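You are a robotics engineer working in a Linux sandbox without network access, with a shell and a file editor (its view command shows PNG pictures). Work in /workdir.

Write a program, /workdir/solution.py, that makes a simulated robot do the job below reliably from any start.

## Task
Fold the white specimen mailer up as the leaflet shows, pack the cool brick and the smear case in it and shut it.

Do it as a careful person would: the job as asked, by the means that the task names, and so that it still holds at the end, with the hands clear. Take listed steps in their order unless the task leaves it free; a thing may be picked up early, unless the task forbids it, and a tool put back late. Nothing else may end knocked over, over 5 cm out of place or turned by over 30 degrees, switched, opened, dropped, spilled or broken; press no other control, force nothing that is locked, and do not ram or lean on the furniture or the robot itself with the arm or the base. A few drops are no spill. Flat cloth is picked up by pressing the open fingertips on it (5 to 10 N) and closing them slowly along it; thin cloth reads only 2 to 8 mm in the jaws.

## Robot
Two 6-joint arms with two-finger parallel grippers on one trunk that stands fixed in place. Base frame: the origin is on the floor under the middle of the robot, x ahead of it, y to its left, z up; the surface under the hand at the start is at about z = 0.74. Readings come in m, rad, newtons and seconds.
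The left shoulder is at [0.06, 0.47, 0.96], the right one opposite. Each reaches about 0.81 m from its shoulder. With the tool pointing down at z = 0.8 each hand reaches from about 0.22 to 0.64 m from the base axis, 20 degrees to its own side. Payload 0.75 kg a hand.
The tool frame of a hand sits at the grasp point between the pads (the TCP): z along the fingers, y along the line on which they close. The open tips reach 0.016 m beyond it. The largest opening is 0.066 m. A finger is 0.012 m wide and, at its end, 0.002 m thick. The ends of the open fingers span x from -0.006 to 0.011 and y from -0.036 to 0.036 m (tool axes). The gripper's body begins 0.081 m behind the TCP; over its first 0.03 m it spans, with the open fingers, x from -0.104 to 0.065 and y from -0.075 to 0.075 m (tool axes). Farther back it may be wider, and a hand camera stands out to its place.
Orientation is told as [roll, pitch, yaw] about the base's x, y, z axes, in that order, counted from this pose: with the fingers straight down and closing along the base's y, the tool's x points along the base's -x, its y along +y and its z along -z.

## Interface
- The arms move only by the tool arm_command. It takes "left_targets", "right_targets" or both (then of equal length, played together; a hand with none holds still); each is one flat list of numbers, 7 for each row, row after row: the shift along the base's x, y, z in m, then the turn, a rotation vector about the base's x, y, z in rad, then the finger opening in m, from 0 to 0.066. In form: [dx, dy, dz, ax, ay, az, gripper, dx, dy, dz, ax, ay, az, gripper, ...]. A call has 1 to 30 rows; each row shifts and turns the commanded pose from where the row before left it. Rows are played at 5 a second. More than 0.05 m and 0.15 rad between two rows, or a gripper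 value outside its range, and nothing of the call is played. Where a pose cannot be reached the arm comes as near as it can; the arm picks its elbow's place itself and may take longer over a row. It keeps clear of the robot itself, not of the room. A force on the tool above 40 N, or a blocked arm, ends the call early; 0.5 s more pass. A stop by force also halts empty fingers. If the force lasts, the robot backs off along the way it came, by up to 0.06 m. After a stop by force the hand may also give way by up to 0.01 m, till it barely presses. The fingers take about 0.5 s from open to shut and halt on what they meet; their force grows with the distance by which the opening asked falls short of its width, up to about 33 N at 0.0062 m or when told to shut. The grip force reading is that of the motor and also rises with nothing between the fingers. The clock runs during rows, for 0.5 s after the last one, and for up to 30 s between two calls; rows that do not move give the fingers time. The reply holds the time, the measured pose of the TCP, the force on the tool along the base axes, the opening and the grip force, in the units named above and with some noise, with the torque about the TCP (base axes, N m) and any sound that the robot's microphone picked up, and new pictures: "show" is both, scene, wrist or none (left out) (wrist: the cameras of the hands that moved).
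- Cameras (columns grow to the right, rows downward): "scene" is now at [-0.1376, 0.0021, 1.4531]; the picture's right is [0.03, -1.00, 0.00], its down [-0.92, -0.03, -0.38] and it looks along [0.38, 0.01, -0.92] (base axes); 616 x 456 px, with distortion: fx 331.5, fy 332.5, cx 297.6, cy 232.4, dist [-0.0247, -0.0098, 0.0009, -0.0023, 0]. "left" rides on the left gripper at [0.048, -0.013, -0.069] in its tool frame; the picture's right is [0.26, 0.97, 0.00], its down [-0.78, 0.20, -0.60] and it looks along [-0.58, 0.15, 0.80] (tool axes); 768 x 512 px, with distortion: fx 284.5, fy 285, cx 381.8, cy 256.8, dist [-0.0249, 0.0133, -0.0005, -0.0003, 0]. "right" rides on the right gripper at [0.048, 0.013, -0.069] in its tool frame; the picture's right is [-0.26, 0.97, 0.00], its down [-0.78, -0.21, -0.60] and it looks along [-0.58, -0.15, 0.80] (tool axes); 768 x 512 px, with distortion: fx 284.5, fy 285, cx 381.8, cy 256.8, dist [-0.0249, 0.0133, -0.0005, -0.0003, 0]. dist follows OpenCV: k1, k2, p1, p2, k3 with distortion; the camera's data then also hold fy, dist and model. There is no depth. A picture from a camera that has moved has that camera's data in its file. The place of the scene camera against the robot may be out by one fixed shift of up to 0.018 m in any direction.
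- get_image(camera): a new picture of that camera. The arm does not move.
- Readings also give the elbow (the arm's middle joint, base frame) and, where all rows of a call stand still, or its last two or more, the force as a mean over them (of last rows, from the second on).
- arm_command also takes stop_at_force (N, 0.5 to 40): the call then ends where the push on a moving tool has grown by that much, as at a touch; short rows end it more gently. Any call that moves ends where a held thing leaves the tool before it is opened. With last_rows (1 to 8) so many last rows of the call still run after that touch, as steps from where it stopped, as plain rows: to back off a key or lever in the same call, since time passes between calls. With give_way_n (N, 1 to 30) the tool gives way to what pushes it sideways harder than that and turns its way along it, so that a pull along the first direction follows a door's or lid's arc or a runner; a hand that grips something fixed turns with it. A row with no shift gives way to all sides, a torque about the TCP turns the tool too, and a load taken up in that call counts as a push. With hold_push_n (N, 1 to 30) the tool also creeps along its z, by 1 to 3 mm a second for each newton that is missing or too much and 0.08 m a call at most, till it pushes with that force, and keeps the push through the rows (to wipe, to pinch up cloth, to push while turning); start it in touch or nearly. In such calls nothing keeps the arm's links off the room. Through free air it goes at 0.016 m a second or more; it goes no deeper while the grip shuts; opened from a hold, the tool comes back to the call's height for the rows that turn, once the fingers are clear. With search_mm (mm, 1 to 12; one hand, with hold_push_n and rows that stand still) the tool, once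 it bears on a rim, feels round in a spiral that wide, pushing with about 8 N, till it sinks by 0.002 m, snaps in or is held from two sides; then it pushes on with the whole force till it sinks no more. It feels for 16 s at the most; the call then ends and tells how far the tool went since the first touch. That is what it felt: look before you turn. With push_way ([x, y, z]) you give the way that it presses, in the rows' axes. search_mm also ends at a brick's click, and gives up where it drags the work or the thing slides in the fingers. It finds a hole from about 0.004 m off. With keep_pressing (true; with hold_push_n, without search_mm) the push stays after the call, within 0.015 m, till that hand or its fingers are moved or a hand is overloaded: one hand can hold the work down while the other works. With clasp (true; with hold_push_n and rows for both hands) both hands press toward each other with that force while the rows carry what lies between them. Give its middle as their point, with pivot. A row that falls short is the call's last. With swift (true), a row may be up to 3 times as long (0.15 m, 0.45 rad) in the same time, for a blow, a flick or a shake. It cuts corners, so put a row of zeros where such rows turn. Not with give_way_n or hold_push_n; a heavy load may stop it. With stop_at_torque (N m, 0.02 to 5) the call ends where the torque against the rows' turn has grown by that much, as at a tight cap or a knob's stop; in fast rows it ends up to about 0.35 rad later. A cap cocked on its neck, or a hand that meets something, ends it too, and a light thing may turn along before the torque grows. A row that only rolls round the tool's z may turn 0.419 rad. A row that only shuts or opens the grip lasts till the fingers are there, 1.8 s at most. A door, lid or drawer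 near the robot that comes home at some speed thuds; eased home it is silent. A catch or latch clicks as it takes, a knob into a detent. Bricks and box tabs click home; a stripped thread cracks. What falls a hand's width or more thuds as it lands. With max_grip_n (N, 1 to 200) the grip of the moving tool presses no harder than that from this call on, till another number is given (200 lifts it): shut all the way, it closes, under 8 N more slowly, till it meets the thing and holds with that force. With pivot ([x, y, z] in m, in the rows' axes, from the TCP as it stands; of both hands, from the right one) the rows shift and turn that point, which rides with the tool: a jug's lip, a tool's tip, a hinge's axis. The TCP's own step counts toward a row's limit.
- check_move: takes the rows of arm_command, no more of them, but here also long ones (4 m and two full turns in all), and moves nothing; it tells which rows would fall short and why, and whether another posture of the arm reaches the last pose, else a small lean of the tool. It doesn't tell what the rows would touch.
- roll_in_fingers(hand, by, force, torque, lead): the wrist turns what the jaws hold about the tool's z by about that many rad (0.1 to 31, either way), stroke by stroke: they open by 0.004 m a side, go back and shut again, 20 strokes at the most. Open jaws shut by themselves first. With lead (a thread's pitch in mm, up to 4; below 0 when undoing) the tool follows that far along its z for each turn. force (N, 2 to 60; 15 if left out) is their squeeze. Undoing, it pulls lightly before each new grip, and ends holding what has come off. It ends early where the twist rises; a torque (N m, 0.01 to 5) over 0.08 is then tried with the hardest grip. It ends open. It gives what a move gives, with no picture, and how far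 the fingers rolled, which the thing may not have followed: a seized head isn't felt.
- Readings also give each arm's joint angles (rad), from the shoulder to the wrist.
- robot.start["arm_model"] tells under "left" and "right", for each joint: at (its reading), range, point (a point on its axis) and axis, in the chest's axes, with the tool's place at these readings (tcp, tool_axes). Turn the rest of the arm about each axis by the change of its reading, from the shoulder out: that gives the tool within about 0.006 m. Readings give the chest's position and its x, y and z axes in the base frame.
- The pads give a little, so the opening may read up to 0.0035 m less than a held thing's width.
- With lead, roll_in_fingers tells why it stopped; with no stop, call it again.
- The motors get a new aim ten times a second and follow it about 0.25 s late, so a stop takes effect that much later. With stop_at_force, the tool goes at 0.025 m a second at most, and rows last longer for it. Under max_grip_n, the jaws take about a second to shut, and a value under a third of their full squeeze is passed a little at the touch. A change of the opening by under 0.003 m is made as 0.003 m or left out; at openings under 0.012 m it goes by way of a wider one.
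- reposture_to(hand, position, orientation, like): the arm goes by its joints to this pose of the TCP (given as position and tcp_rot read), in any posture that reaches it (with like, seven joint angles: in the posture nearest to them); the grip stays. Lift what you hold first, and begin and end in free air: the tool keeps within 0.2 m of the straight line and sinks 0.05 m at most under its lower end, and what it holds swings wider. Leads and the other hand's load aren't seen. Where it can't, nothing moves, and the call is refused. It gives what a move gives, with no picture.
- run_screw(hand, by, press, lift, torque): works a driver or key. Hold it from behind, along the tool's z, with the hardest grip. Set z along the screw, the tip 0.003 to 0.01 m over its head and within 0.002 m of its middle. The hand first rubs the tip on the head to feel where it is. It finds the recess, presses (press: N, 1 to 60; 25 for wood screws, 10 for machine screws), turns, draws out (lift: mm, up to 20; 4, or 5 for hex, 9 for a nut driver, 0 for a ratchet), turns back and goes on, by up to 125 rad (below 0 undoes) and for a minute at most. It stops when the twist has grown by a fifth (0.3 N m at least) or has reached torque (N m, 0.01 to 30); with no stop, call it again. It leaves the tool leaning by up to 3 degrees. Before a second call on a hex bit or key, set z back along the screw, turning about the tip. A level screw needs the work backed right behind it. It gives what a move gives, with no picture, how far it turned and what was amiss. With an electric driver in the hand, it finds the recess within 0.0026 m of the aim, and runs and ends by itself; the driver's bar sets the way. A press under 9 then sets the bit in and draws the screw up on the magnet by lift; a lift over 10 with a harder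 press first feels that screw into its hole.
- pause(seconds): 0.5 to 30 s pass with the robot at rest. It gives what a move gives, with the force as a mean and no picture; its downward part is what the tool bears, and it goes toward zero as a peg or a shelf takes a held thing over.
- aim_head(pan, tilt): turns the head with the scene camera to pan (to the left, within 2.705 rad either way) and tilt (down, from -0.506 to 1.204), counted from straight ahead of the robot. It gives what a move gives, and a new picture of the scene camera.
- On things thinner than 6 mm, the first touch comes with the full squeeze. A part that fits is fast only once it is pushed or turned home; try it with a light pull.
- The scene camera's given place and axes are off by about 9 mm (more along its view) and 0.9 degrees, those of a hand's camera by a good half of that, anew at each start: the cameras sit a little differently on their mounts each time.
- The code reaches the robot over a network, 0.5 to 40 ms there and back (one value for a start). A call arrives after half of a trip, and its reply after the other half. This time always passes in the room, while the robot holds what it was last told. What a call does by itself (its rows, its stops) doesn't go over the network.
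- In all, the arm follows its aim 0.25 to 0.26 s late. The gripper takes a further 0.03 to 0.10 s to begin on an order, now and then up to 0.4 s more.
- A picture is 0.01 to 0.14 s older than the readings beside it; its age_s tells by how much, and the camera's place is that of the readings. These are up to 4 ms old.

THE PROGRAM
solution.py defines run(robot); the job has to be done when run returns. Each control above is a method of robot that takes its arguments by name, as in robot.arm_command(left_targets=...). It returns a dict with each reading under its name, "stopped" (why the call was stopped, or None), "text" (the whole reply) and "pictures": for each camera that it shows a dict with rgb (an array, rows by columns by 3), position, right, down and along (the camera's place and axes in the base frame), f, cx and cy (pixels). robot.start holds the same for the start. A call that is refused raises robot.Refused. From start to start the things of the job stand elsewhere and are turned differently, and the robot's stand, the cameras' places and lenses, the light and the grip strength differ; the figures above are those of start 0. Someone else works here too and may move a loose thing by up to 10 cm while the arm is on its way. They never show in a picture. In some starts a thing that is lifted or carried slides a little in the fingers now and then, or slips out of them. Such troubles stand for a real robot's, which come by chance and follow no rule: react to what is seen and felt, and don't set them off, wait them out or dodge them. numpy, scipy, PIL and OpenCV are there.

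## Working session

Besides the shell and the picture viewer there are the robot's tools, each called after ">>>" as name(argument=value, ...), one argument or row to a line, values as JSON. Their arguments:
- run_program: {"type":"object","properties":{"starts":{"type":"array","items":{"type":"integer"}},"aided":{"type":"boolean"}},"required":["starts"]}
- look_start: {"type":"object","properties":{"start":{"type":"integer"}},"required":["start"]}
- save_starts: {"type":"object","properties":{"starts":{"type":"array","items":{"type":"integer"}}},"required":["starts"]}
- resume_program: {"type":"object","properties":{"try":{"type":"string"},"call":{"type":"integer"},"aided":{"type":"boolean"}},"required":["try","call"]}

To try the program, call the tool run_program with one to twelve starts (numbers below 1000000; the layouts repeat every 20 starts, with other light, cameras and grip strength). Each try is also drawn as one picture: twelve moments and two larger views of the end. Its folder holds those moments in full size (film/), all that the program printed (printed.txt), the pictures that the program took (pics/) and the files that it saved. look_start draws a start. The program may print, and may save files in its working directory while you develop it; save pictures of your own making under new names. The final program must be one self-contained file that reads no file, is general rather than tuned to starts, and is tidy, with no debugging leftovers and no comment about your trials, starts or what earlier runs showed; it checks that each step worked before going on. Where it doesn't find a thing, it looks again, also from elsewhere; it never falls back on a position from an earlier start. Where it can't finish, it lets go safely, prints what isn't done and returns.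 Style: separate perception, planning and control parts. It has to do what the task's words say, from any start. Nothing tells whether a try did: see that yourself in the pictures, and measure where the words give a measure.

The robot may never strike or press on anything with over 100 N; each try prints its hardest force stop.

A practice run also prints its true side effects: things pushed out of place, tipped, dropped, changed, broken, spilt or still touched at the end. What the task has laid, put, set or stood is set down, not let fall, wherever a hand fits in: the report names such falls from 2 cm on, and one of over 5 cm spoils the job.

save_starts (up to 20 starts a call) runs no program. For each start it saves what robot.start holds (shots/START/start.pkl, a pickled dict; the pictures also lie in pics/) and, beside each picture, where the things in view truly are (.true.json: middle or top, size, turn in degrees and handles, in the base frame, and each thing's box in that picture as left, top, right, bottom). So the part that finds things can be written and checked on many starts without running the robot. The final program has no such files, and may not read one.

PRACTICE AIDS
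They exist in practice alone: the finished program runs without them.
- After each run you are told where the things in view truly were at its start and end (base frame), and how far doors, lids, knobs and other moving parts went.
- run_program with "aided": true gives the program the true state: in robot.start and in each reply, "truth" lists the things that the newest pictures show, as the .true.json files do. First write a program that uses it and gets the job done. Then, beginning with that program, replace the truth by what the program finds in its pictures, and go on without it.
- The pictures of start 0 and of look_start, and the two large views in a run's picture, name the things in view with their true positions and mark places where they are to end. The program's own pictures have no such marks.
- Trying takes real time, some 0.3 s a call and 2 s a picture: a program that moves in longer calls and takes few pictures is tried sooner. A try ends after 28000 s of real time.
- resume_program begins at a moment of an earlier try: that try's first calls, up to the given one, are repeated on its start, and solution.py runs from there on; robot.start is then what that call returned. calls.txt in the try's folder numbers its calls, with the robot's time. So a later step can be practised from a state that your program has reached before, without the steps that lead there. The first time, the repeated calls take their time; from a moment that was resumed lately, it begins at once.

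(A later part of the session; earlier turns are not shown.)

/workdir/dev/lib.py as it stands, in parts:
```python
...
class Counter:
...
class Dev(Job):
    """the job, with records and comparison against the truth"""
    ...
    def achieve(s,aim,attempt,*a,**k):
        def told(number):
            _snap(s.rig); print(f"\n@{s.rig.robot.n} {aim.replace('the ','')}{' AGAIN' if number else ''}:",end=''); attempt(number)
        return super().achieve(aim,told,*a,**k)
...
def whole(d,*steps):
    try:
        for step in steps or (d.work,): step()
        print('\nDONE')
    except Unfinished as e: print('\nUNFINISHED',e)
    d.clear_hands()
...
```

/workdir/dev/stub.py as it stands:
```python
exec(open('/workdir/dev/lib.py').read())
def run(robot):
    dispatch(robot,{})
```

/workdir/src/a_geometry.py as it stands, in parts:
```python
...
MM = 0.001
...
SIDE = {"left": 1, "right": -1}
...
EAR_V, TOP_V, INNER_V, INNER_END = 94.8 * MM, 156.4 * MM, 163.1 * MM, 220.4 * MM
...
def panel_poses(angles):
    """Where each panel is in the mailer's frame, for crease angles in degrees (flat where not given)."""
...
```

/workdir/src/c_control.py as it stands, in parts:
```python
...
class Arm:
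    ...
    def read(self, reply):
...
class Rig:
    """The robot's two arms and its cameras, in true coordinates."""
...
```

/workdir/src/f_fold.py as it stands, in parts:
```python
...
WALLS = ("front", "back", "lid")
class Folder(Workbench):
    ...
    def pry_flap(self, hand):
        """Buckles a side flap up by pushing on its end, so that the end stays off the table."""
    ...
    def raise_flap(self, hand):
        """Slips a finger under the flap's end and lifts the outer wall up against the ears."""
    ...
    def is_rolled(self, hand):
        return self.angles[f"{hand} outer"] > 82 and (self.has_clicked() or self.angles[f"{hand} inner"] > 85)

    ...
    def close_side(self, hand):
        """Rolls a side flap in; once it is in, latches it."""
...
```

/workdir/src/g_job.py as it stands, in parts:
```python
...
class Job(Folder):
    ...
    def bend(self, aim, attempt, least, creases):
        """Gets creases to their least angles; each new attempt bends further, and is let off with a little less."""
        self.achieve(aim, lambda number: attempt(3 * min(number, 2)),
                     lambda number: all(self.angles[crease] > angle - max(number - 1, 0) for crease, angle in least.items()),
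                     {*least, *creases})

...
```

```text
truly, at the start (base frame, m): white specimen mailer middle [0.302, 0.115, 0.741], turned -104.0 degrees; cool brick middle [0.361, 0.418, 0.748], turned -9.0 degrees; white specimen mailer inside top [0.306, 0.114, 0.743], turned -104.0 degrees; smear case middle [0.296, -0.358, 0.748], turned -58.0 degrees; white specimen mailer left inner wall middle [0.347, 0.302, 0.741], turned to 0.0 degrees (shut 90.0, open 0.0); white specimen mailer left wall top middle [0.339, 0.271, 0.741], turned to 0.0 degrees (shut 90.0, open 0.0); white specimen mailer right wall top middle [0.264, -0.04, 0.741], turned to 0.0 degrees (shut 90.0, open 0.0); white specimen mailer right outer wall middle [0.272, -0.009, 0.741], turned to -0.0 degrees (shut 90.0, open 0.0); white specimen mailer left back ear middle [0.412, 0.212, 0.741], turned to 0.0 degrees (shut 90.0, open 0.0); white specimen mailer right inner wall middle [0.257, -0.071, 0.741], turned to 0.0 degrees (shut 90.0, open 0.0); white specimen mailer right back ear middle [0.356, -0.021, 0.741], turned to 0.0 degrees (shut 90.0, open 0.0); white specimen mailer left outer wall middle [0.332, 0.239, 0.741], turned to -0.0 degrees (shut 90.0, open 0.0); white specimen mailer right front ear middle [0.192, 0.018, 0.741], turned to -0.0 degrees (shut 90.0, open 0.0); white specimen mailer left lid wing middle [0.493, 0.181, 0.741], turned to 0.0 degrees (shut 90.0, open 0.0); white specimen mailer right lid wing middle [0.442, -0.03, 0.741], turned to 0.0 degrees (shut 90.0, open 0.0); white specimen mailer back wall middle [0.385, 0.095, 0.741], turned to -0.0 degrees (shut 90.0, open 0.0)
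truly, at the end (base frame, m): white specimen mailer middle [0.404, 0.002, 0.741], turned -97.0 degrees; cool brick middle [0.361, 0.418, 0.748], turned -9.0 degrees; white specimen mailer inside top [0.408, 0.002, 0.743], turned -97.0 degrees; smear case middle [0.356, -0.441, 0.748], turned -90.0 degrees; white specimen mailer right wall top middle [0.387, -0.131, 0.791], turned to 38.4 degrees (shut 90.0, open 0.0); white specimen mailer left inner wall middle [0.429, 0.192, 0.742], turned to 0.2 degrees (shut 90.0, open 0.0); white specimen mailer right inner wall middle [0.39, -0.103, 0.8], turned to 76.5 degrees (shut 90.0, open 0.0); white specimen mailer left wall top middle [0.425, 0.161, 0.742], turned to 0.0 degrees (shut 90.0, open 0.0); white specimen mailer right lid wing middle [0.489, -0.118, 0.842], turned to 1.2 degrees (shut 90.0, open 0.0); white specimen mailer right outer wall middle [0.389, -0.113, 0.765], turned to 52.1 degrees (shut 90.0, open 0.0); white specimen mailer left front ear middle [0.383, 0.101, 0.771], turned to 89.0 degrees (shut 90.0, open 0.0); white specimen mailer right front ear middle [0.358, -0.088, 0.771], turned to 89.4 degrees (shut 90.0, open 0.0); white specimen mailer left outer wall middle [0.421, 0.129, 0.742], turned to 0.4 degrees (shut 90.0, open 0.0); white specimen mailer right back ear middle [0.426, -0.098, 0.772], turned to 86.4 degrees (shut 90.0, open 0.0); white specimen mailer left lid wing middle [0.517, 0.097, 0.841], turned to -0.0 degrees (shut 90.0, open 0.0); white specimen mailer left back ear middle [0.451, 0.092, 0.772], turned to 90.2 degrees (shut 90.0, open 0.0)
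truly, parts that move: white specimen mailer left inner wall turns from 90 (shut) to 0 (open) degrees: 0 at the start, 0 to 1.6 on the way, 0.2 at the end; white specimen mailer left wall top turns from 90 (shut) to 0 (open) degrees: 0 at the start, -0.4 to 0.9 on the way, 0 at the end; white specimen mailer right wall top turns from 90 (shut) to 0 (open) degrees: 0 at the start, 0 to 68.2 on the way, 38.4 at the end; white specimen mailer right outer wall turns from 90 (shut) to 0 (open) degrees: -0 at the start, -0 to 90.5 on the way, 52.1 at the end; white specimen mailer left back ear turns from 90 (shut) to 0 (open) degrees: 0 at the start, -69.7 to 153.2 on the way, 90.2 at the end; white specimen mailer right inner wall turns from 90 (shut) to 0 (open) degrees: 0 at the start, -0.1 to 128.1 on the way, 76.5 at the end; white specimen mailer right back ear turns from 90 (shut) to 0 (open) degrees: 0 at the start, -69.7 to 153.2 on the way, 86.4 at the end; white specimen mailer left outer wall turns from 90 (shut) to 0 (open) degrees: -0 at the start, -3.2 to 1.5 on the way, 0.4 at the end
Not done: could not latch the right wall, nor what comes after it.

start 317: the program ran to its end; ended at 1459 s after 607 calls; force stops 1, the hardest at 40 N; side effects: none; picture: runs/095_start317/film.png
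truly, at the start (base frame, m): white specimen mailer middle [0.294, -0.061, 0.741], turned -69.0 degrees; cool brick middle [0.379, 0.278, 0.748], turned -39.0 degrees; white specimen mailer inside top [0.298, -0.06, 0.743], turned -69.0 degrees; smear case middle [0.309, -0.39, 0.748], turned -35.0 degrees; white specimen mailer right wall top middle [0.35, -0.211, 0.741], turned to 0.0 degrees (shut 90.0, open 0.0); white specimen mailer right inner wall middle [0.362, -0.24, 0.741], turned to 0.0 degrees (shut 90.0, open 0.0); white specimen mailer right outer wall middle [0.339, -0.18, 0.741], turned to -0.0 degrees (shut 90.0, open 0.0); white specimen mailer right back ear middle [0.415, -0.143, 0.741], turned to 0.0 degrees (shut 90.0, open 0.0); white specimen mailer right front ear middle [0.258, -0.203, 0.741], turned to -0.0 degrees (shut 90.0, open 0.0); white specimen mailer left outer wall middle [0.249, 0.058, 0.741], turned to -0.0 degrees (shut 90.0, open 0.0); white specimen mailer left wall top middle [0.237, 0.088, 0.741], turned to 0.0 degrees (shut 90.0, open 0.0); white specimen mailer left back ear middle [0.33, 0.081, 0.741], turned to 0.0 degrees (shut 90.0, open 0.0); white specimen mailer left inner wall middle [0.226, 0.118, 0.741], turned to 0.0 degrees (shut 90.0, open 0.0); white specimen mailer left front ear middle [0.173, 0.021, 0.741], turned to -0.0 degrees (shut 90.0, open 0.0); white specimen mailer back wall middle [0.374, -0.031, 0.741], turned to -0.0 degrees (shut 90.0, open 0.0); white specimen mailer left lid wing middle [0.415, 0.1, 0.741], turned to 0.0 degrees (shut 90.0, open 0.0)
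truly, at the end (base frame, m): white specimen mailer middle [0.396, -0.002, 0.741], turned -91.0 degrees; white specimen mailer right wall top middle [0.395, -0.097, 0.799], turned to 91.5 degrees (shut 90.0, open 0.0); white specimen mailer left wall top middle [0.398, 0.094, 0.799], turned to 91.4 degrees (shut 90.0, open 0.0); white specimen mailer right outer wall middle [0.395, -0.1, 0.771], turned to 89.5 degrees (shut 90.0, open 0.0); white specimen mailer left front ear middle [0.366, 0.094, 0.77], turned to 89.5 degrees (shut 90.0, open 0.0); white specimen mailer right inner wall middle [0.395, -0.093, 0.771], turned to 87.8 degrees (shut 90.0, open 0.0); white specimen mailer right lid wing middle [0.395, -0.088, 0.776], turned to 92.6 degrees (shut 90.0, open 0.0); white specimen mailer left outer wall middle [0.398, 0.097, 0.771], turned to 89.5 degrees (shut 90.0, open 0.0); white specimen mailer left inner wall middle [0.398, 0.09, 0.771], turned to 87.9 degrees (shut 90.0, open 0.0); white specimen mailer left lid wing middle [0.398, 0.085, 0.776], turned to 92.5 degrees (shut 90.0, open 0.0)
truly, parts that move: white specimen mailer right wall top turns from 90 (shut) to 0 (open) degrees: 0 at the start, 0 to 99.4 on the way, 91.5 at the end; white specimen mailer right inner wall turns from 90 (shut) to 0 (open) degrees: 0 at the start, 0 to 111.7 on the way, 87.8 at the end; white specimen mailer right outer wall turns from 90 (shut) to 0 (open) degrees: -0 at the start, -0 to 90.5 on the way, 89.5 at the end; white specimen mailer right back ear turns from 90 (shut) to 0 (open) degrees: 0 at the start, -50.9 to 153.1 on the way, 89.5 at the end; white specimen mailer right front ear turns from 90 (shut) to 0 (open) degrees: -0 at the start, -25.8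 to 152.7 on the way, 89.5 at the end; white specimen mailer left outer wall turns from 90 (shut) to 0 (open) degrees: -0 at the start, -1.9 to 90.5 on the way, 89.5 at the end; white specimen mailer left wall top turns from 90 (shut) to 0 (open) degrees: 0 at the start, -0.4 to 100.4 on the way, 91.4 at the end; white specimen mailer left back ear turns from 90 (shut) to 0 (open) degrees: 0 at the start, -50.9 to 153.6 on the way, 89.5 at the end
The mailer is folded, packed and shut.

start 318: the program ran to its end; ended at 1434 s after 582 calls; force stops 0; side effects: none; picture: runs/095_start318/film.png
truly, at the start (base frame, m): white specimen mailer middle [0.352, 0.012, 0.741], turned -95.0 degrees; cool brick middle [0.354, 0.312, 0.748], turned -92.0 degrees; white specimen mailer inside top [0.356, 0.012, 0.743], turned -95.0 degrees; smear case middle [0.352, -0.381, 0.748], turned -63.0 degrees; white specimen mailer left wall top middle [0.367, 0.172, 0.741], turned to 0.0 degrees (shut 90.0, open 0.0); white specimen mailer left inner wall middle [0.37, 0.203, 0.741], turned to 0.0 degrees (shut 90.0, open 0.0); white specimen mailer left outer wall middle [0.364, 0.139, 0.741], turned to -0.0 degrees (shut 90.0, open 0.0); white specimen mailer left back ear middle [0.447, 0.124, 0.741], turned to 0.0 degrees (shut 90.0, open 0.0); white specimen mailer right inner wall middle [0.335, -0.179, 0.741], turned to 0.0 degrees (shut 90.0, open 0.0); white specimen mailer right wall top middle [0.338, -0.147, 0.741], turned to 0.0 degrees (shut 90.0, open 0.0); white specimen mailer left front ear middle [0.279, 0.139, 0.741], turned to -0.0 degrees (shut 90.0, open 0.0); white specimen mailer right outer wall middle [0.341, -0.115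, 0.741], turned to -0.0 degrees (shut 90.0, open 0.0); white specimen mailer right back ear middle [0.426, -0.114, 0.741], turned to 0.0 degrees (shut 90.0, open 0.0); white specimen mailer left lid wing middle [0.532, 0.105, 0.741], turned to 0.0 degrees (shut 90.0, open 0.0); white specimen mailer right front ear middle [0.258, -0.099, 0.741], turned to -0.0 degrees (shut 90.0, open 0.0); white specimen mailer back wall middle [0.438, 0.005, 0.741], turned to -0.0 degrees (shut 90.0, open 0.0)
truly, at the end (base frame, m): white specimen mailer middle [0.402, -0.002, 0.741], turned -91.0 degrees; white specimen mailer left wall top middle [0.404, 0.093, 0.799], turned to 92.2 degrees (shut 90.0, open 0.0); white specimen mailer right wall top middle [0.401, -0.097, 0.799], turned to 92.6 degrees (shut 90.0, open 0.0); white specimen mailer left front ear middle [0.372, 0.093, 0.77], turned to 89.5 degrees (shut 90.0, open 0.0); white specimen mailer left outer wall middle [0.404, 0.096, 0.771], turned to 89.5 degrees (shut 90.0, open 0.0); white specimen mailer right outer wall middle [0.401, -0.101, 0.771], turned to 89.5 degrees (shut 90.0, open 0.0); white specimen mailer left inner wall middle [0.404, 0.089, 0.771], turned to 87.1 degrees (shut 90.0, open 0.0); white specimen mailer left lid wing middle [0.404, 0.084, 0.776], turned to 92.3 degrees (shut 90.0, open 0.0); white specimen mailer right inner wall middle [0.401, -0.094, 0.771], turned to 86.7 degrees (shut 90.0, open 0.0); white specimen mailer right lid wing middle [0.402, -0.088, 0.776], turned to 92.2 degrees (shut 90.0, open 0.0)
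truly, parts that move: white specimen mailer left wall top turns from 90 (shut) to 0 (open) degrees: 0 at the start, -0.4 to 100.5 on the way, 92.2 at the end; white specimen mailer left inner wall turns from 90 (shut) to 0 (open) degrees: 0 at the start, 0 to 107.5 on the way, 87.1 at the end; white specimen mailer left outer wall turns from 90 (shut) to 0 (open) degrees: -0 at the start, -3.5 to 90.5 on the way, 89.5 at the end; white specimen mailer left back ear turns from 90 (shut) to 0 (open) degrees: 0 at the start, -62 to 155 on the way, 89.5 at the end; white specimen mailer right inner wall turns from 90 (shut) to 0 (open) degrees: 0 at the start, -0.1 to 103 on the way, 86.7 at the end; white specimen mailer right wall top turns from 90 (shut) to 0 (open) degrees: 0 at the start, 0 to 98.2 on the way, 92.6 at the end; white specimen mailer left front ear turns from 90 (shut) to 0 (open) degrees: -0 at the start, -25.9 to 151.9 on the way, 89.5 at the end; white specimen mailer right outer wall turns from 90 (shut) to 0 (open) degrees: -0 at the start, -0 to 90.5 on the way, 89.5 at the end
The mailer is folded, packed and shut.

start 319: the program ran to its end; ended at 1428 s after 602 calls; force stops 0; side effects: none; picture: runs/095_start319/film.png
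truly, at the start (base frame, m): white specimen mailer middle [0.337, 0.028, 0.741], turned -74.0 degrees; cool brick middle [0.399, 0.341, 0.748], turned -61.0 degrees; white specimen mailer inside top [0.341, 0.03, 0.743], turned -74.0 degrees; smear case middle [0.315, -0.299, 0.748], turned -8.0 degrees; white specimen mailer right outer wall middle [0.373, -0.094, 0.741], turned to -0.0 degrees (shut 90.0, open 0.0); white specimen mailer right front ear middle [0.29, -0.11, 0.741], turned to -0.0 degrees (shut 90.0, open 0.0); white specimen mailer right wall top middle [0.382, -0.125, 0.741], turned to 0.0 degrees (shut 90.0, open 0.0); white specimen mailer right inner wall middle [0.391, -0.156, 0.741], turned to 0.0 degrees (shut 90.0, open 0.0); white specimen mailer left back ear middle [0.384, 0.167, 0.741], turned to 0.0 degrees (shut 90.0, open 0.0); white specimen mailer left wall top middle [0.292, 0.182, 0.741], turned to 0.0 degrees (shut 90.0, open 0.0); white specimen mailer left inner wall middle [0.283, 0.212, 0.741], turned to 0.0 degrees (shut 90.0, open 0.0); white specimen mailer right back ear middle [0.451, -0.063, 0.741], turned to 0.0 degrees (shut 90.0, open 0.0); white specimen mailer left outer wall middle [0.301, 0.151, 0.741], turned to -0.0 degrees (shut 90.0, open 0.0); white specimen mailer front wall middle [0.255, 0.005, 0.741], turned to 0.0 degrees (shut 90.0, open 0.0); white specimen mailer left lid wing middle [0.47, 0.18, 0.741], turned to 0.0 degrees (shut 90.0, open 0.0); white specimen mailer back wall middle [0.419, 0.052, 0.741], turned to -0.0 degrees (shut 90.0, open 0.0)
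truly, at the end (base frame, m): white specimen mailer middle [0.394, -0.003, 0.741], turned -91.0 degrees; white specimen mailer right wall top middle [0.392, -0.098, 0.799], turned to 91.6 degrees (shut 90.0, open 0.0); white specimen mailer left wall top middle [0.396, 0.092, 0.799], turned to 91.1 degrees (shut 90.0, open 0.0); white specimen mailer right outer wall middle [0.392, -0.101, 0.771], turned to 89.5 degrees (shut 90.0, open 0.0); white specimen mailer left front ear middle [0.364, 0.093, 0.77], turned to 89.5 degrees (shut 90.0, open 0.0); white specimen mailer left outer wall middle [0.396, 0.096, 0.771], turned to 89.5 degrees (shut 90.0, open 0.0); white specimen mailer right inner wall middle [0.392, -0.094, 0.771], turned to 87.7 degrees (shut 90.0, open 0.0); white specimen mailer right lid wing middle [0.393, -0.089, 0.776], turned to 92.1 degrees (shut 90.0, open 0.0); white specimen mailer left inner wall middle [0.396, 0.089, 0.771], turned to 88.2 degrees (shut 90.0, open 0.0); white specimen mailer left lid wing middle [0.396, 0.083, 0.776], turned to 92.1 degrees (shut 90.0, open 0.0)
truly, parts that move: white specimen mailer right outer wall turns from 90 (shut) to 0 (open) degrees: -0 at the start, -0 to 90.5 on the way, 89.5 at the end; white specimen mailer right front ear turns from 90 (shut) to 0 (open) degrees: -0 at the start, -27.7 to 152.5 on the way, 89.5 at the end; white specimen mailer right wall top turns from 90 (shut) to 0 (open) degrees: 0 at the start, 0 to 99.9 on the way, 91.6 at the end; white specimen mailer right inner wall turns from 90 (shut) to 0 (open) degrees: 0 at the start, -0.1 to 109.7 on the way, 87.7 at the end; white specimen mailer left back ear turns from 90 (shut) to 0 (open) degrees: 0 at the start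, -52.5 to 154.7 on the way, 89.5 at the end; white specimen mailer left wall top turns from 90 (shut) to 0 (open) degrees: 0 at the start, -0.4 to 100.5 on the way, 91.1 at the end; white specimen mailer left inner wall turns from 90 (shut) to 0 (open) degrees: 0 at the start, 0 to 107.4 on the way, 88.2 at the end; white specimen mailer right back ear turns from 90 (shut) to 0 (open) degrees: 0 at the start, -52.5 to 153.7 on the way, 89.5 at the end
The mailer is folded, packed and shut.
```

View /workdir/runs/095_start302/film.png

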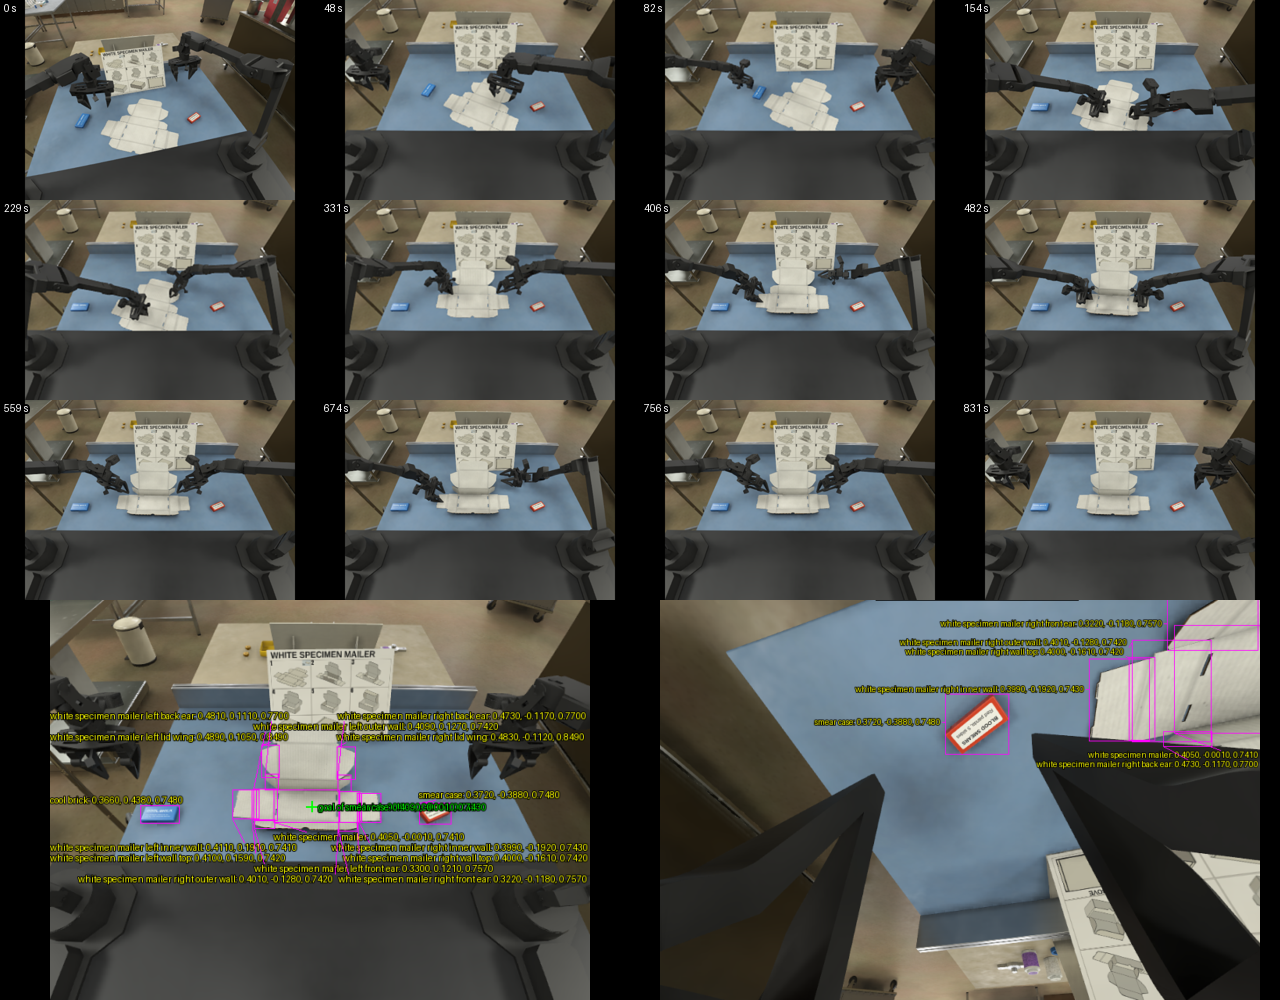

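```bash
cd /workdir; ls runs/095_start302 runs/095_start302/pics | tr '\n' ' ' | cut -c1-2500; echo; cat runs/095_start302/pics/$(ls runs/095_start302/pics | grep left.json | tail -1); sed -n 150,156p runs/095_start302/calls.txt | cut -c1-400; cat dev/tri.py
```

```text
runs/095_start302: calls.txt film film.png pics printed.txt solution.py  runs/095_start302/pics: 000_left.json 000_left.png 000_right.json 000_right.png 000_scene.json 000_scene.png 004_scene.json 004_scene.png 006_scene.json 006_scene.png 009_left.json 009_left.png 013_left.json 013_left.png 016_left.json 016_left.png 020_left.json 020_left.png 023_left.json 023_left.png 027_left.json 027_left.png 030_left.json 030_left.png 037_right.json 037_right.png 040_right.json 040_right.png 044_right.json 044_right.png 048_right.json 048_right.png 051_right.json 051_right.png 055_right.json 055_right.png 058_right.json 058_right.png 061_scene.json 061_scene.png 062_scene.json 062_scene.png 063_scene.json 063_scene.png 065_left.json 065_left.png 074_scene.json 074_scene.png 076_left.json 076_left.png 090_left.json 090_left.png 095_scene.json 095_scene.png 105_scene.json 105_scene.png 106_left.json 106_left.png 107_right.json 107_right.png 109_scene.json 109_scene.png 112_scene.json 112_scene.png 113_right.json 113_right.png 126_scene.json 126_scene.png 127_right.json 127_right.png 139_scene.json 139_scene.png 140_right.json 140_right.png 153_scene.json 153_scene.png 154_right.json 154_right.png 172_scene.json 172_scene.png 173_left.json 173_left.png 174_right.json 174_right.png 177_scene.json 177_scene.png 187_scene.json 187_scene.png 188_left.json 188_left.png 189_right.json 189_right.png 192_scene.json 192_scene.png 211_scene.json 211_scene.png 212_left.json 212_left.png 213_right.json 213_right.png 216_scene.json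 216_scene.png 243_scene.json 243_scene.png 244_left.json 244_left.png 245_right.json 245_right.png 248_scene.json 248_scene.png 256_scene.json 256_scene.png 257_left.json 257_left.png 258_right.json 258_right.png 261_scene.json 261_scene.png 281_scene.json 281_scene.png 282_left.json 282_left.png 283_right.json 283_right.png 286_scene.json 286_scene.png 306_scene.json 306_scene.png 307_left.json 307_left.png 308_right.json 308_right.png 311_scene.json 311_scene.png 319_scene.json 319_scene.png 320_left.json 320_left.png 321_right.json 321_right.png 324_scene.json 324_scene.png 344_scene.json 344_scene.png 345_left.json 345_left.png 346_right.json 346_right.png 349_scene.json 349_scene.png 357_scene.json 357_scene.png 358_left.json 358_left.png 359_right.json 359_right.png 362_scene.json 362_scene.png 382_scene.json 382_scene.png 383_left.json 383_left.png 384_right.json 384_right.png 

{"position": [0.2916, 0.1926, 0.9775], "right": [0.2641, 0.8319, -0.488], "down": [0.6765, 0.2008, 0.7086], "along": [0.6875, -0.5172, -0.5097], "f": 284.5, "cx": 381.8, "cy": 256.8, "fy": 285.0, "dist": [-0.0249, 0.0133, -0.0005, -0.0003, 0], "model": "radial", "age_s": 0.032}150 314.5 s arm_command
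151 316.0 s arm_command
152 317.2 s arm_command
153 323.8 s arm_command
154 324.5 s arm_command
155 326.0 s arm_command
156 330.6 s arm_command
"""python3 dev/tri.py RUN n n n: rows of scene/left/right pictures starting at picture n"""
import sys,cv2,numpy as np,os
run=sys.argv[1]; rows=[]
for n in map(int,sys.argv[2:]):
    p=f'/workdir/runs/{run}/pics/'
    s=cv2.imread(p+f'{n:03d}_scene.png'); row=[cv2.resize(s[110:280,200:420],(497,384),interpolation=cv2.INTER_CUBIC)]
    for k,c in ((1,'left'),(2,'right')):
        im=cv2.imread(p+f'{n+k:03d}_{c}.png'); row.append(np.zeros((384,512,3),np.uint8) if im is None else im[::-1,::-1][128:,128:640])
    rows.append(np.hstack(row))
cv2.imwrite('/tmp/a.png',np.vstack(rows))
```

```bash
cd /workdir && python3 dev/tri.py 095_start302 211 243 281 382; cp /tmp/a.png /tmp/b.png; ls runs/095_start314/pics | grep png | sed 's/.png//;s/_scene/s/;s/_left/l/;s/_right/r/' | tr '\n' ' '
```

```text
000l 000r 000s 004s 006s 009l 013l 016l 020l 023l 027l 030l 035r 039r 042r 046r 049r 053r 056r 060s 061s 062s 064r 079r 083s 092s 093l 094r 098s 106s 107l 108r 110s 113s 114r 126s 127r 139s 140r 158s 159l 160r 163s 172s 173l 174r 177s 196s 197l 198r 201s 227s 228l 229r 232s 239s 240l 241r 243s 259s 260l 261r 263s 283s 284l 285r 287s 307s 308l 309r 311s 328s 329l 330r 332s 346s 347l 348r 350s 364s 365l 366r 368s 412s 413l 414r 417s 424s 425l 426r 428s 444s 445l 446r 448s 489s 490l 491r 493s 534s 535l 536r 539s 546s 547l 548r 550s 591s 592l 593r 595s 611s 612l 613r 615s 656s 657l 658r 661s 668s 669l 670r 672s 713s 714l 715r 717s 733s 734l 735r 737s 778s 779l 780r 783s 790s 791l 792r 794s 835s 836l 837r 840s 847s 848l 849r 851s 892s 893l 894r 
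```

View /tmp/b.png

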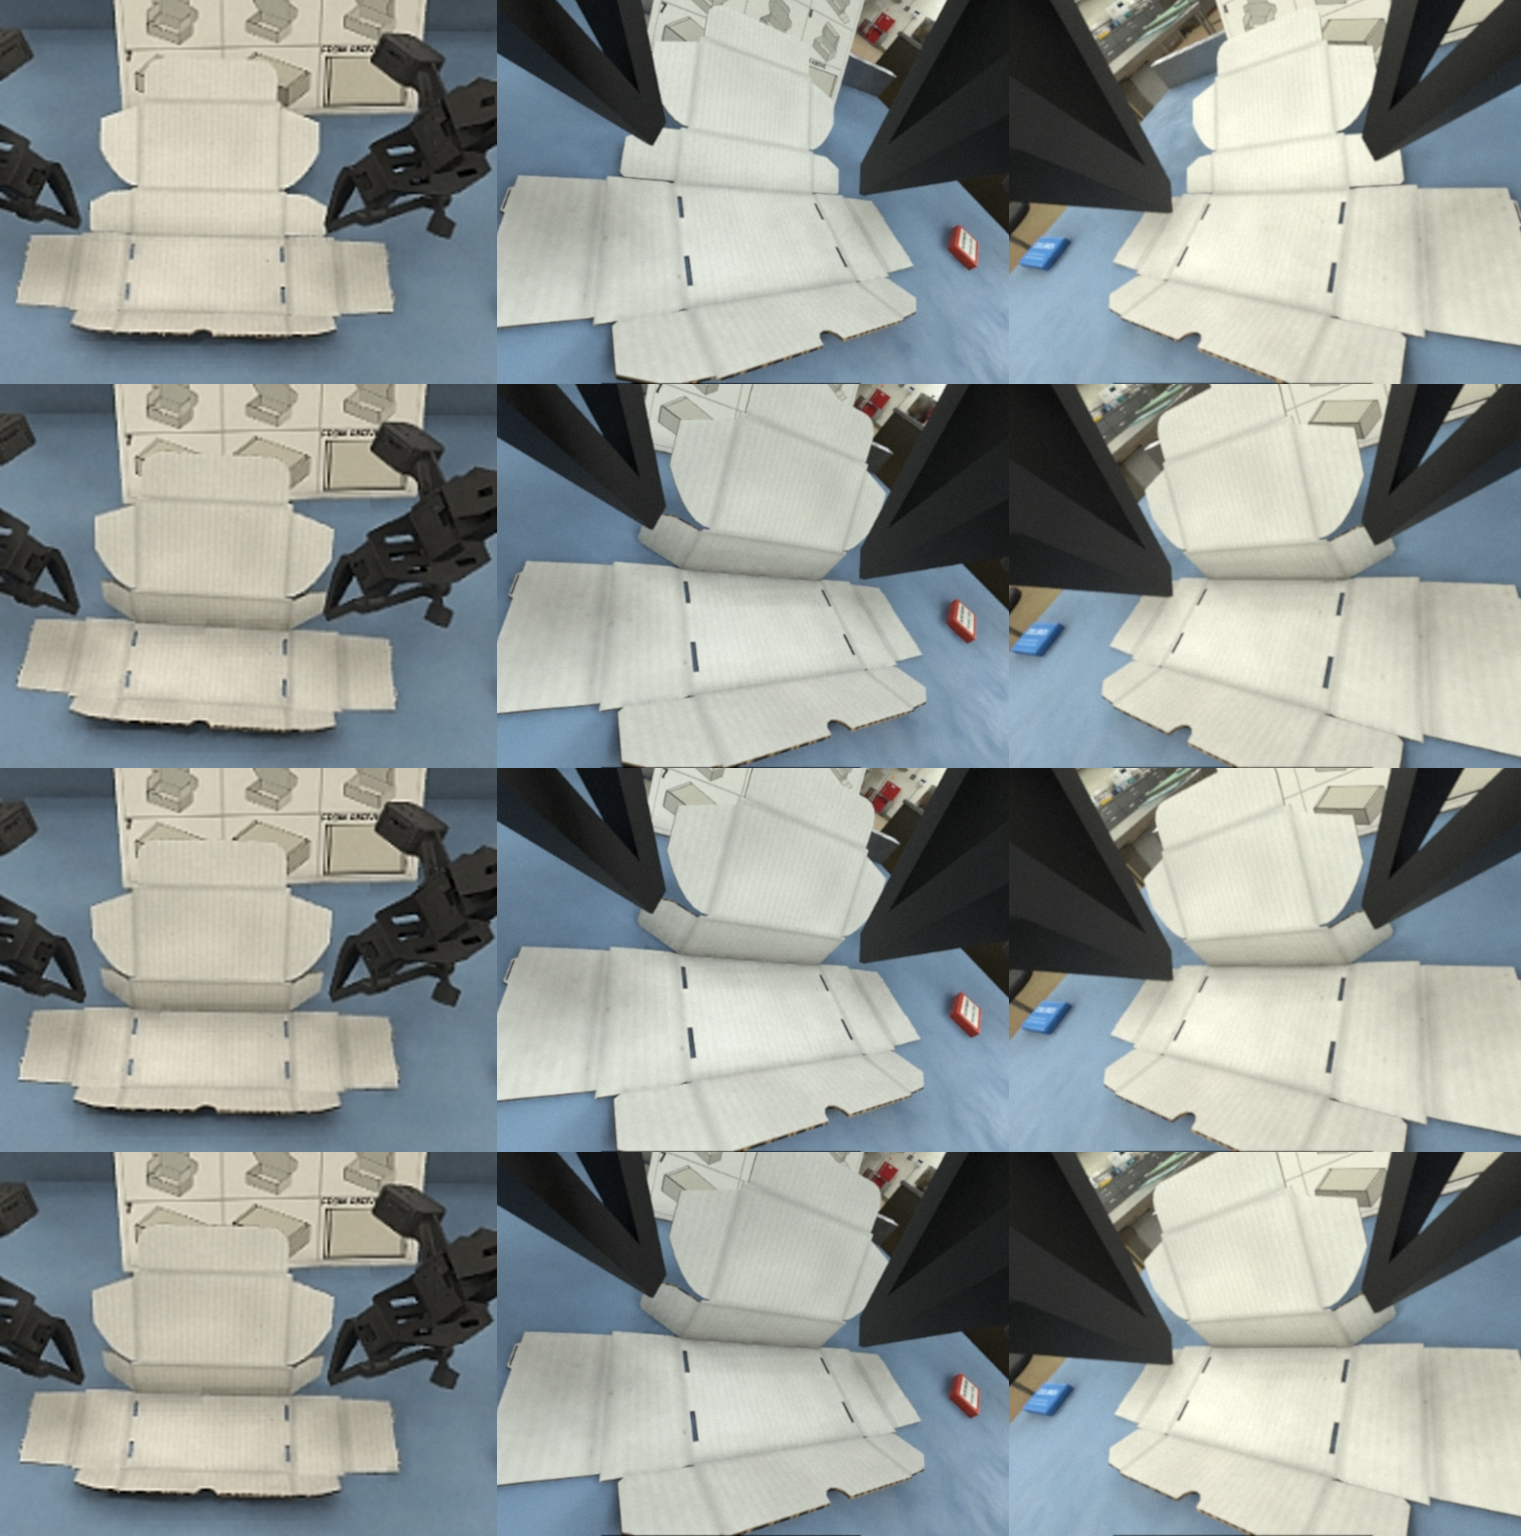

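```bash
cd /workdir && python3 dev/tri.py 095_start314 364 412 444 489; cp dev/stub.py solution.py; cat dev/x_roll.py
```

```text
def level(d,hand):
    s,inner=SIDE[hand],f'{hand} inner'; inward=np.array([0,-s,0.0])
    def touch(*row):
        R=attitude(-18,s*row[3],0); return against(flap_angles(hand,*row[:3]),inner,(-12,s*208),R,0.056,inward)
    path=[touch(*row) for row in ((35,18,3,15),(60,24,8,15),(88,25,9,15),(90,38,15,15),(90,55,15,15),(90,70,15,15))]
    d.hold_base(OTHER[hand]); d.rig.sounds.clear()
    d.move(hand,d.mailer.pose@path[0].shifted(mm(0,0,25)),0.056); d.lead(hand,path[:1],8,free=True); d.lead(hand,path[1:],6)
def astride(hand,v,z,outside,lean=0):
    s=SIDE[hand]; inward=np.array([0,-s,0.0])
    R,opening=attitude(-18,s*lean,0),(outside-v)*MM/np.cos(np.radians(lean))
    return placed(mm(-12,s*v,z),R,lowest_corner(R,opening,inward)),opening
def steps(d,hand,knots):
    for row in knots:
        if np.isscalar(row): d.wait(row); d.note('waited',row); continue
        p,o=astride(hand,*row[:4]); d.lead(hand,[p],2,[(0,-SIDE[hand]*(row[5] if len(row)>5 else 0),-row[4])],[o]); d.note(*row)
```

View /tmp/a.png

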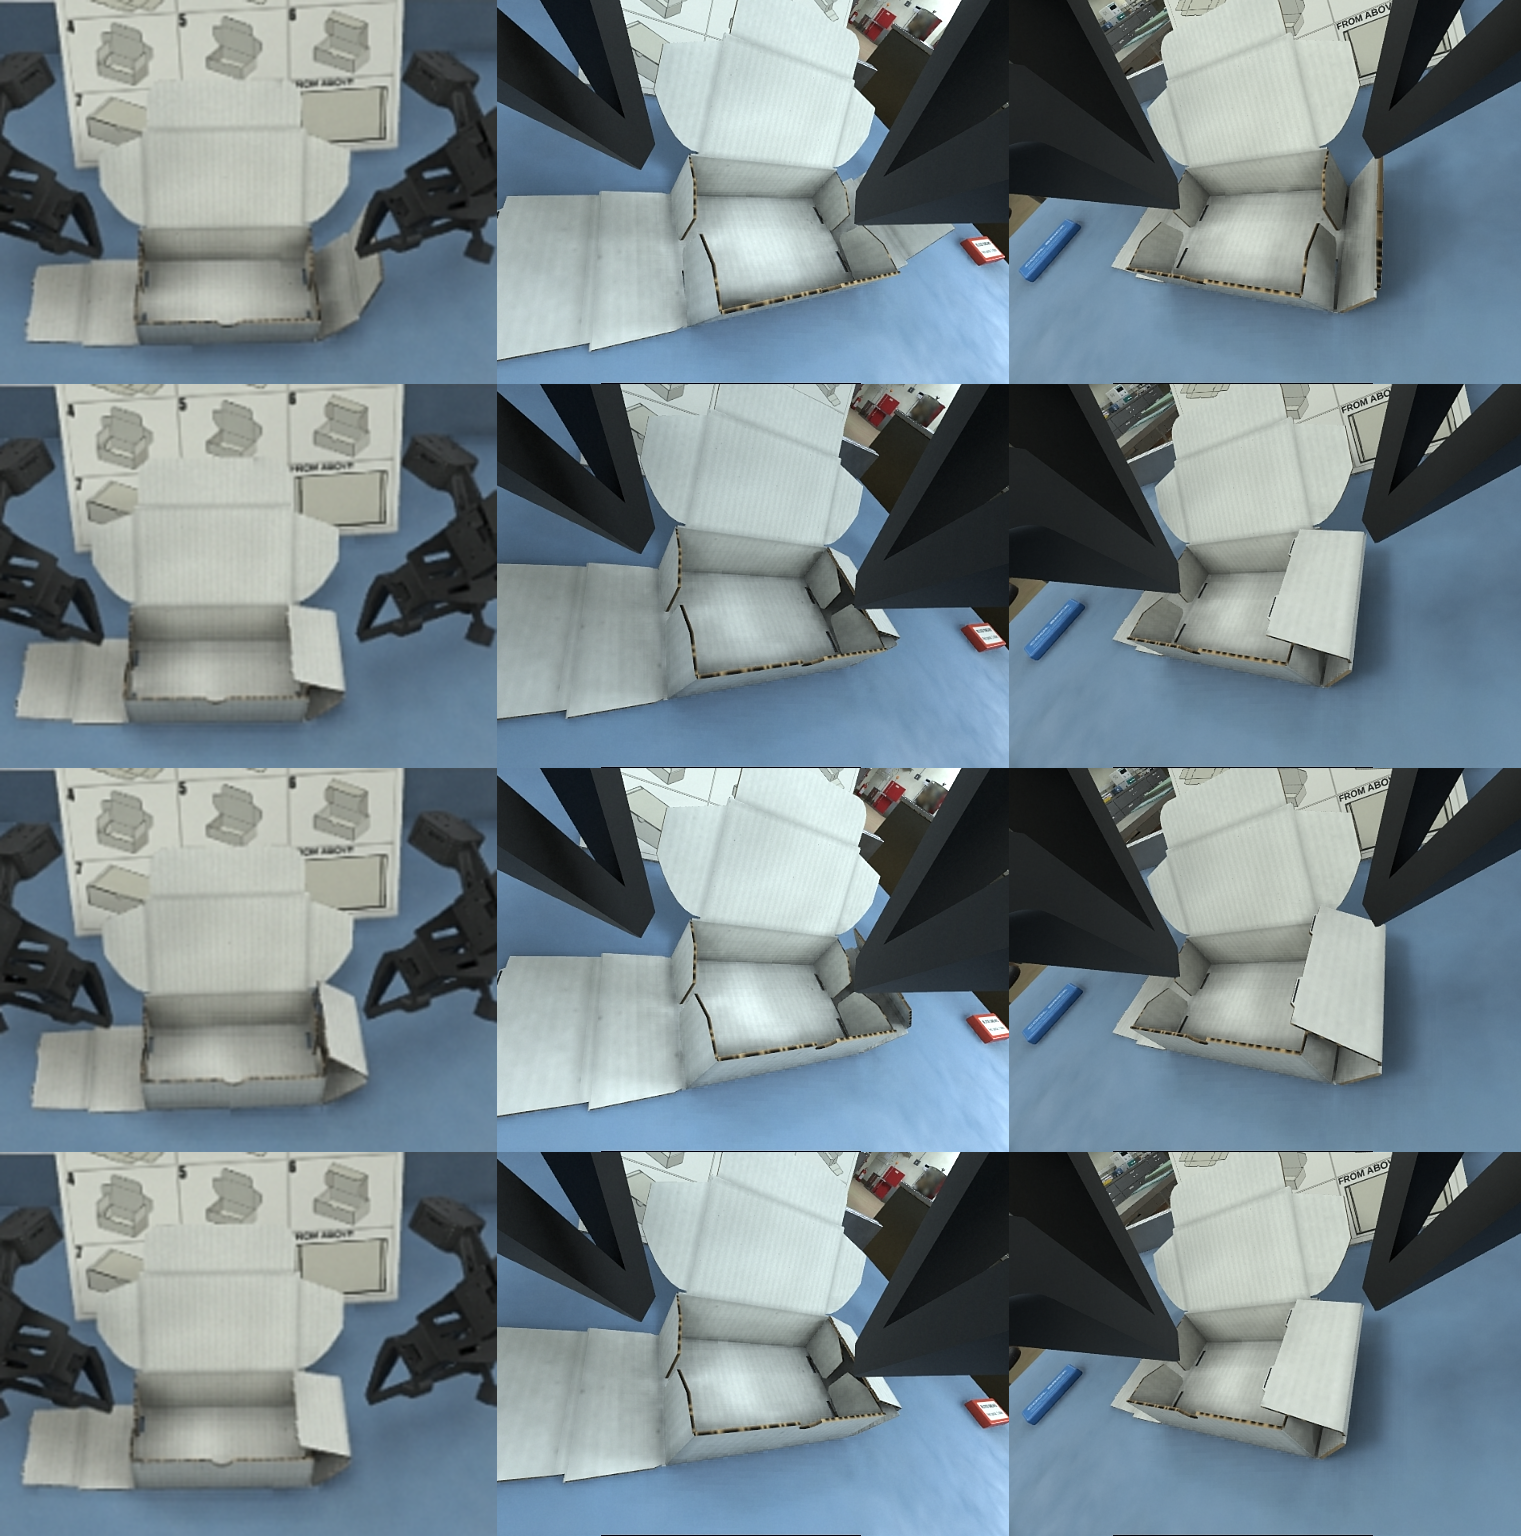

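```bash
cd /workdir && cat > solution.py <<'E'
exec(open('/workdir/dev/lib.py').read())
def run(robot):
    d=Dev(Rig(Counter(robot)))
    def side():
        hand='right'; outer,inner='right outer','right inner'
        d.achieve("lift", lambda _: d.pry_flap(hand), lambda _:(panel_poses(d.angles)[inner] @ (0, SIDE[hand] * INNER_END, 0))[2] > 7 * MM, (outer, inner))
        d.bend("raise", lambda _: d.raise_flap(hand), {outer: 25}, [inner])
        d.achieve("latch", lambda _: d.close_side(hand), lambda _: d.is_rolled(hand),(*WALLS, outer, inner), tries=1)
    whole(d,d.prepare,d.walls,d.ears,side)
E
```

```text
(no output)
```

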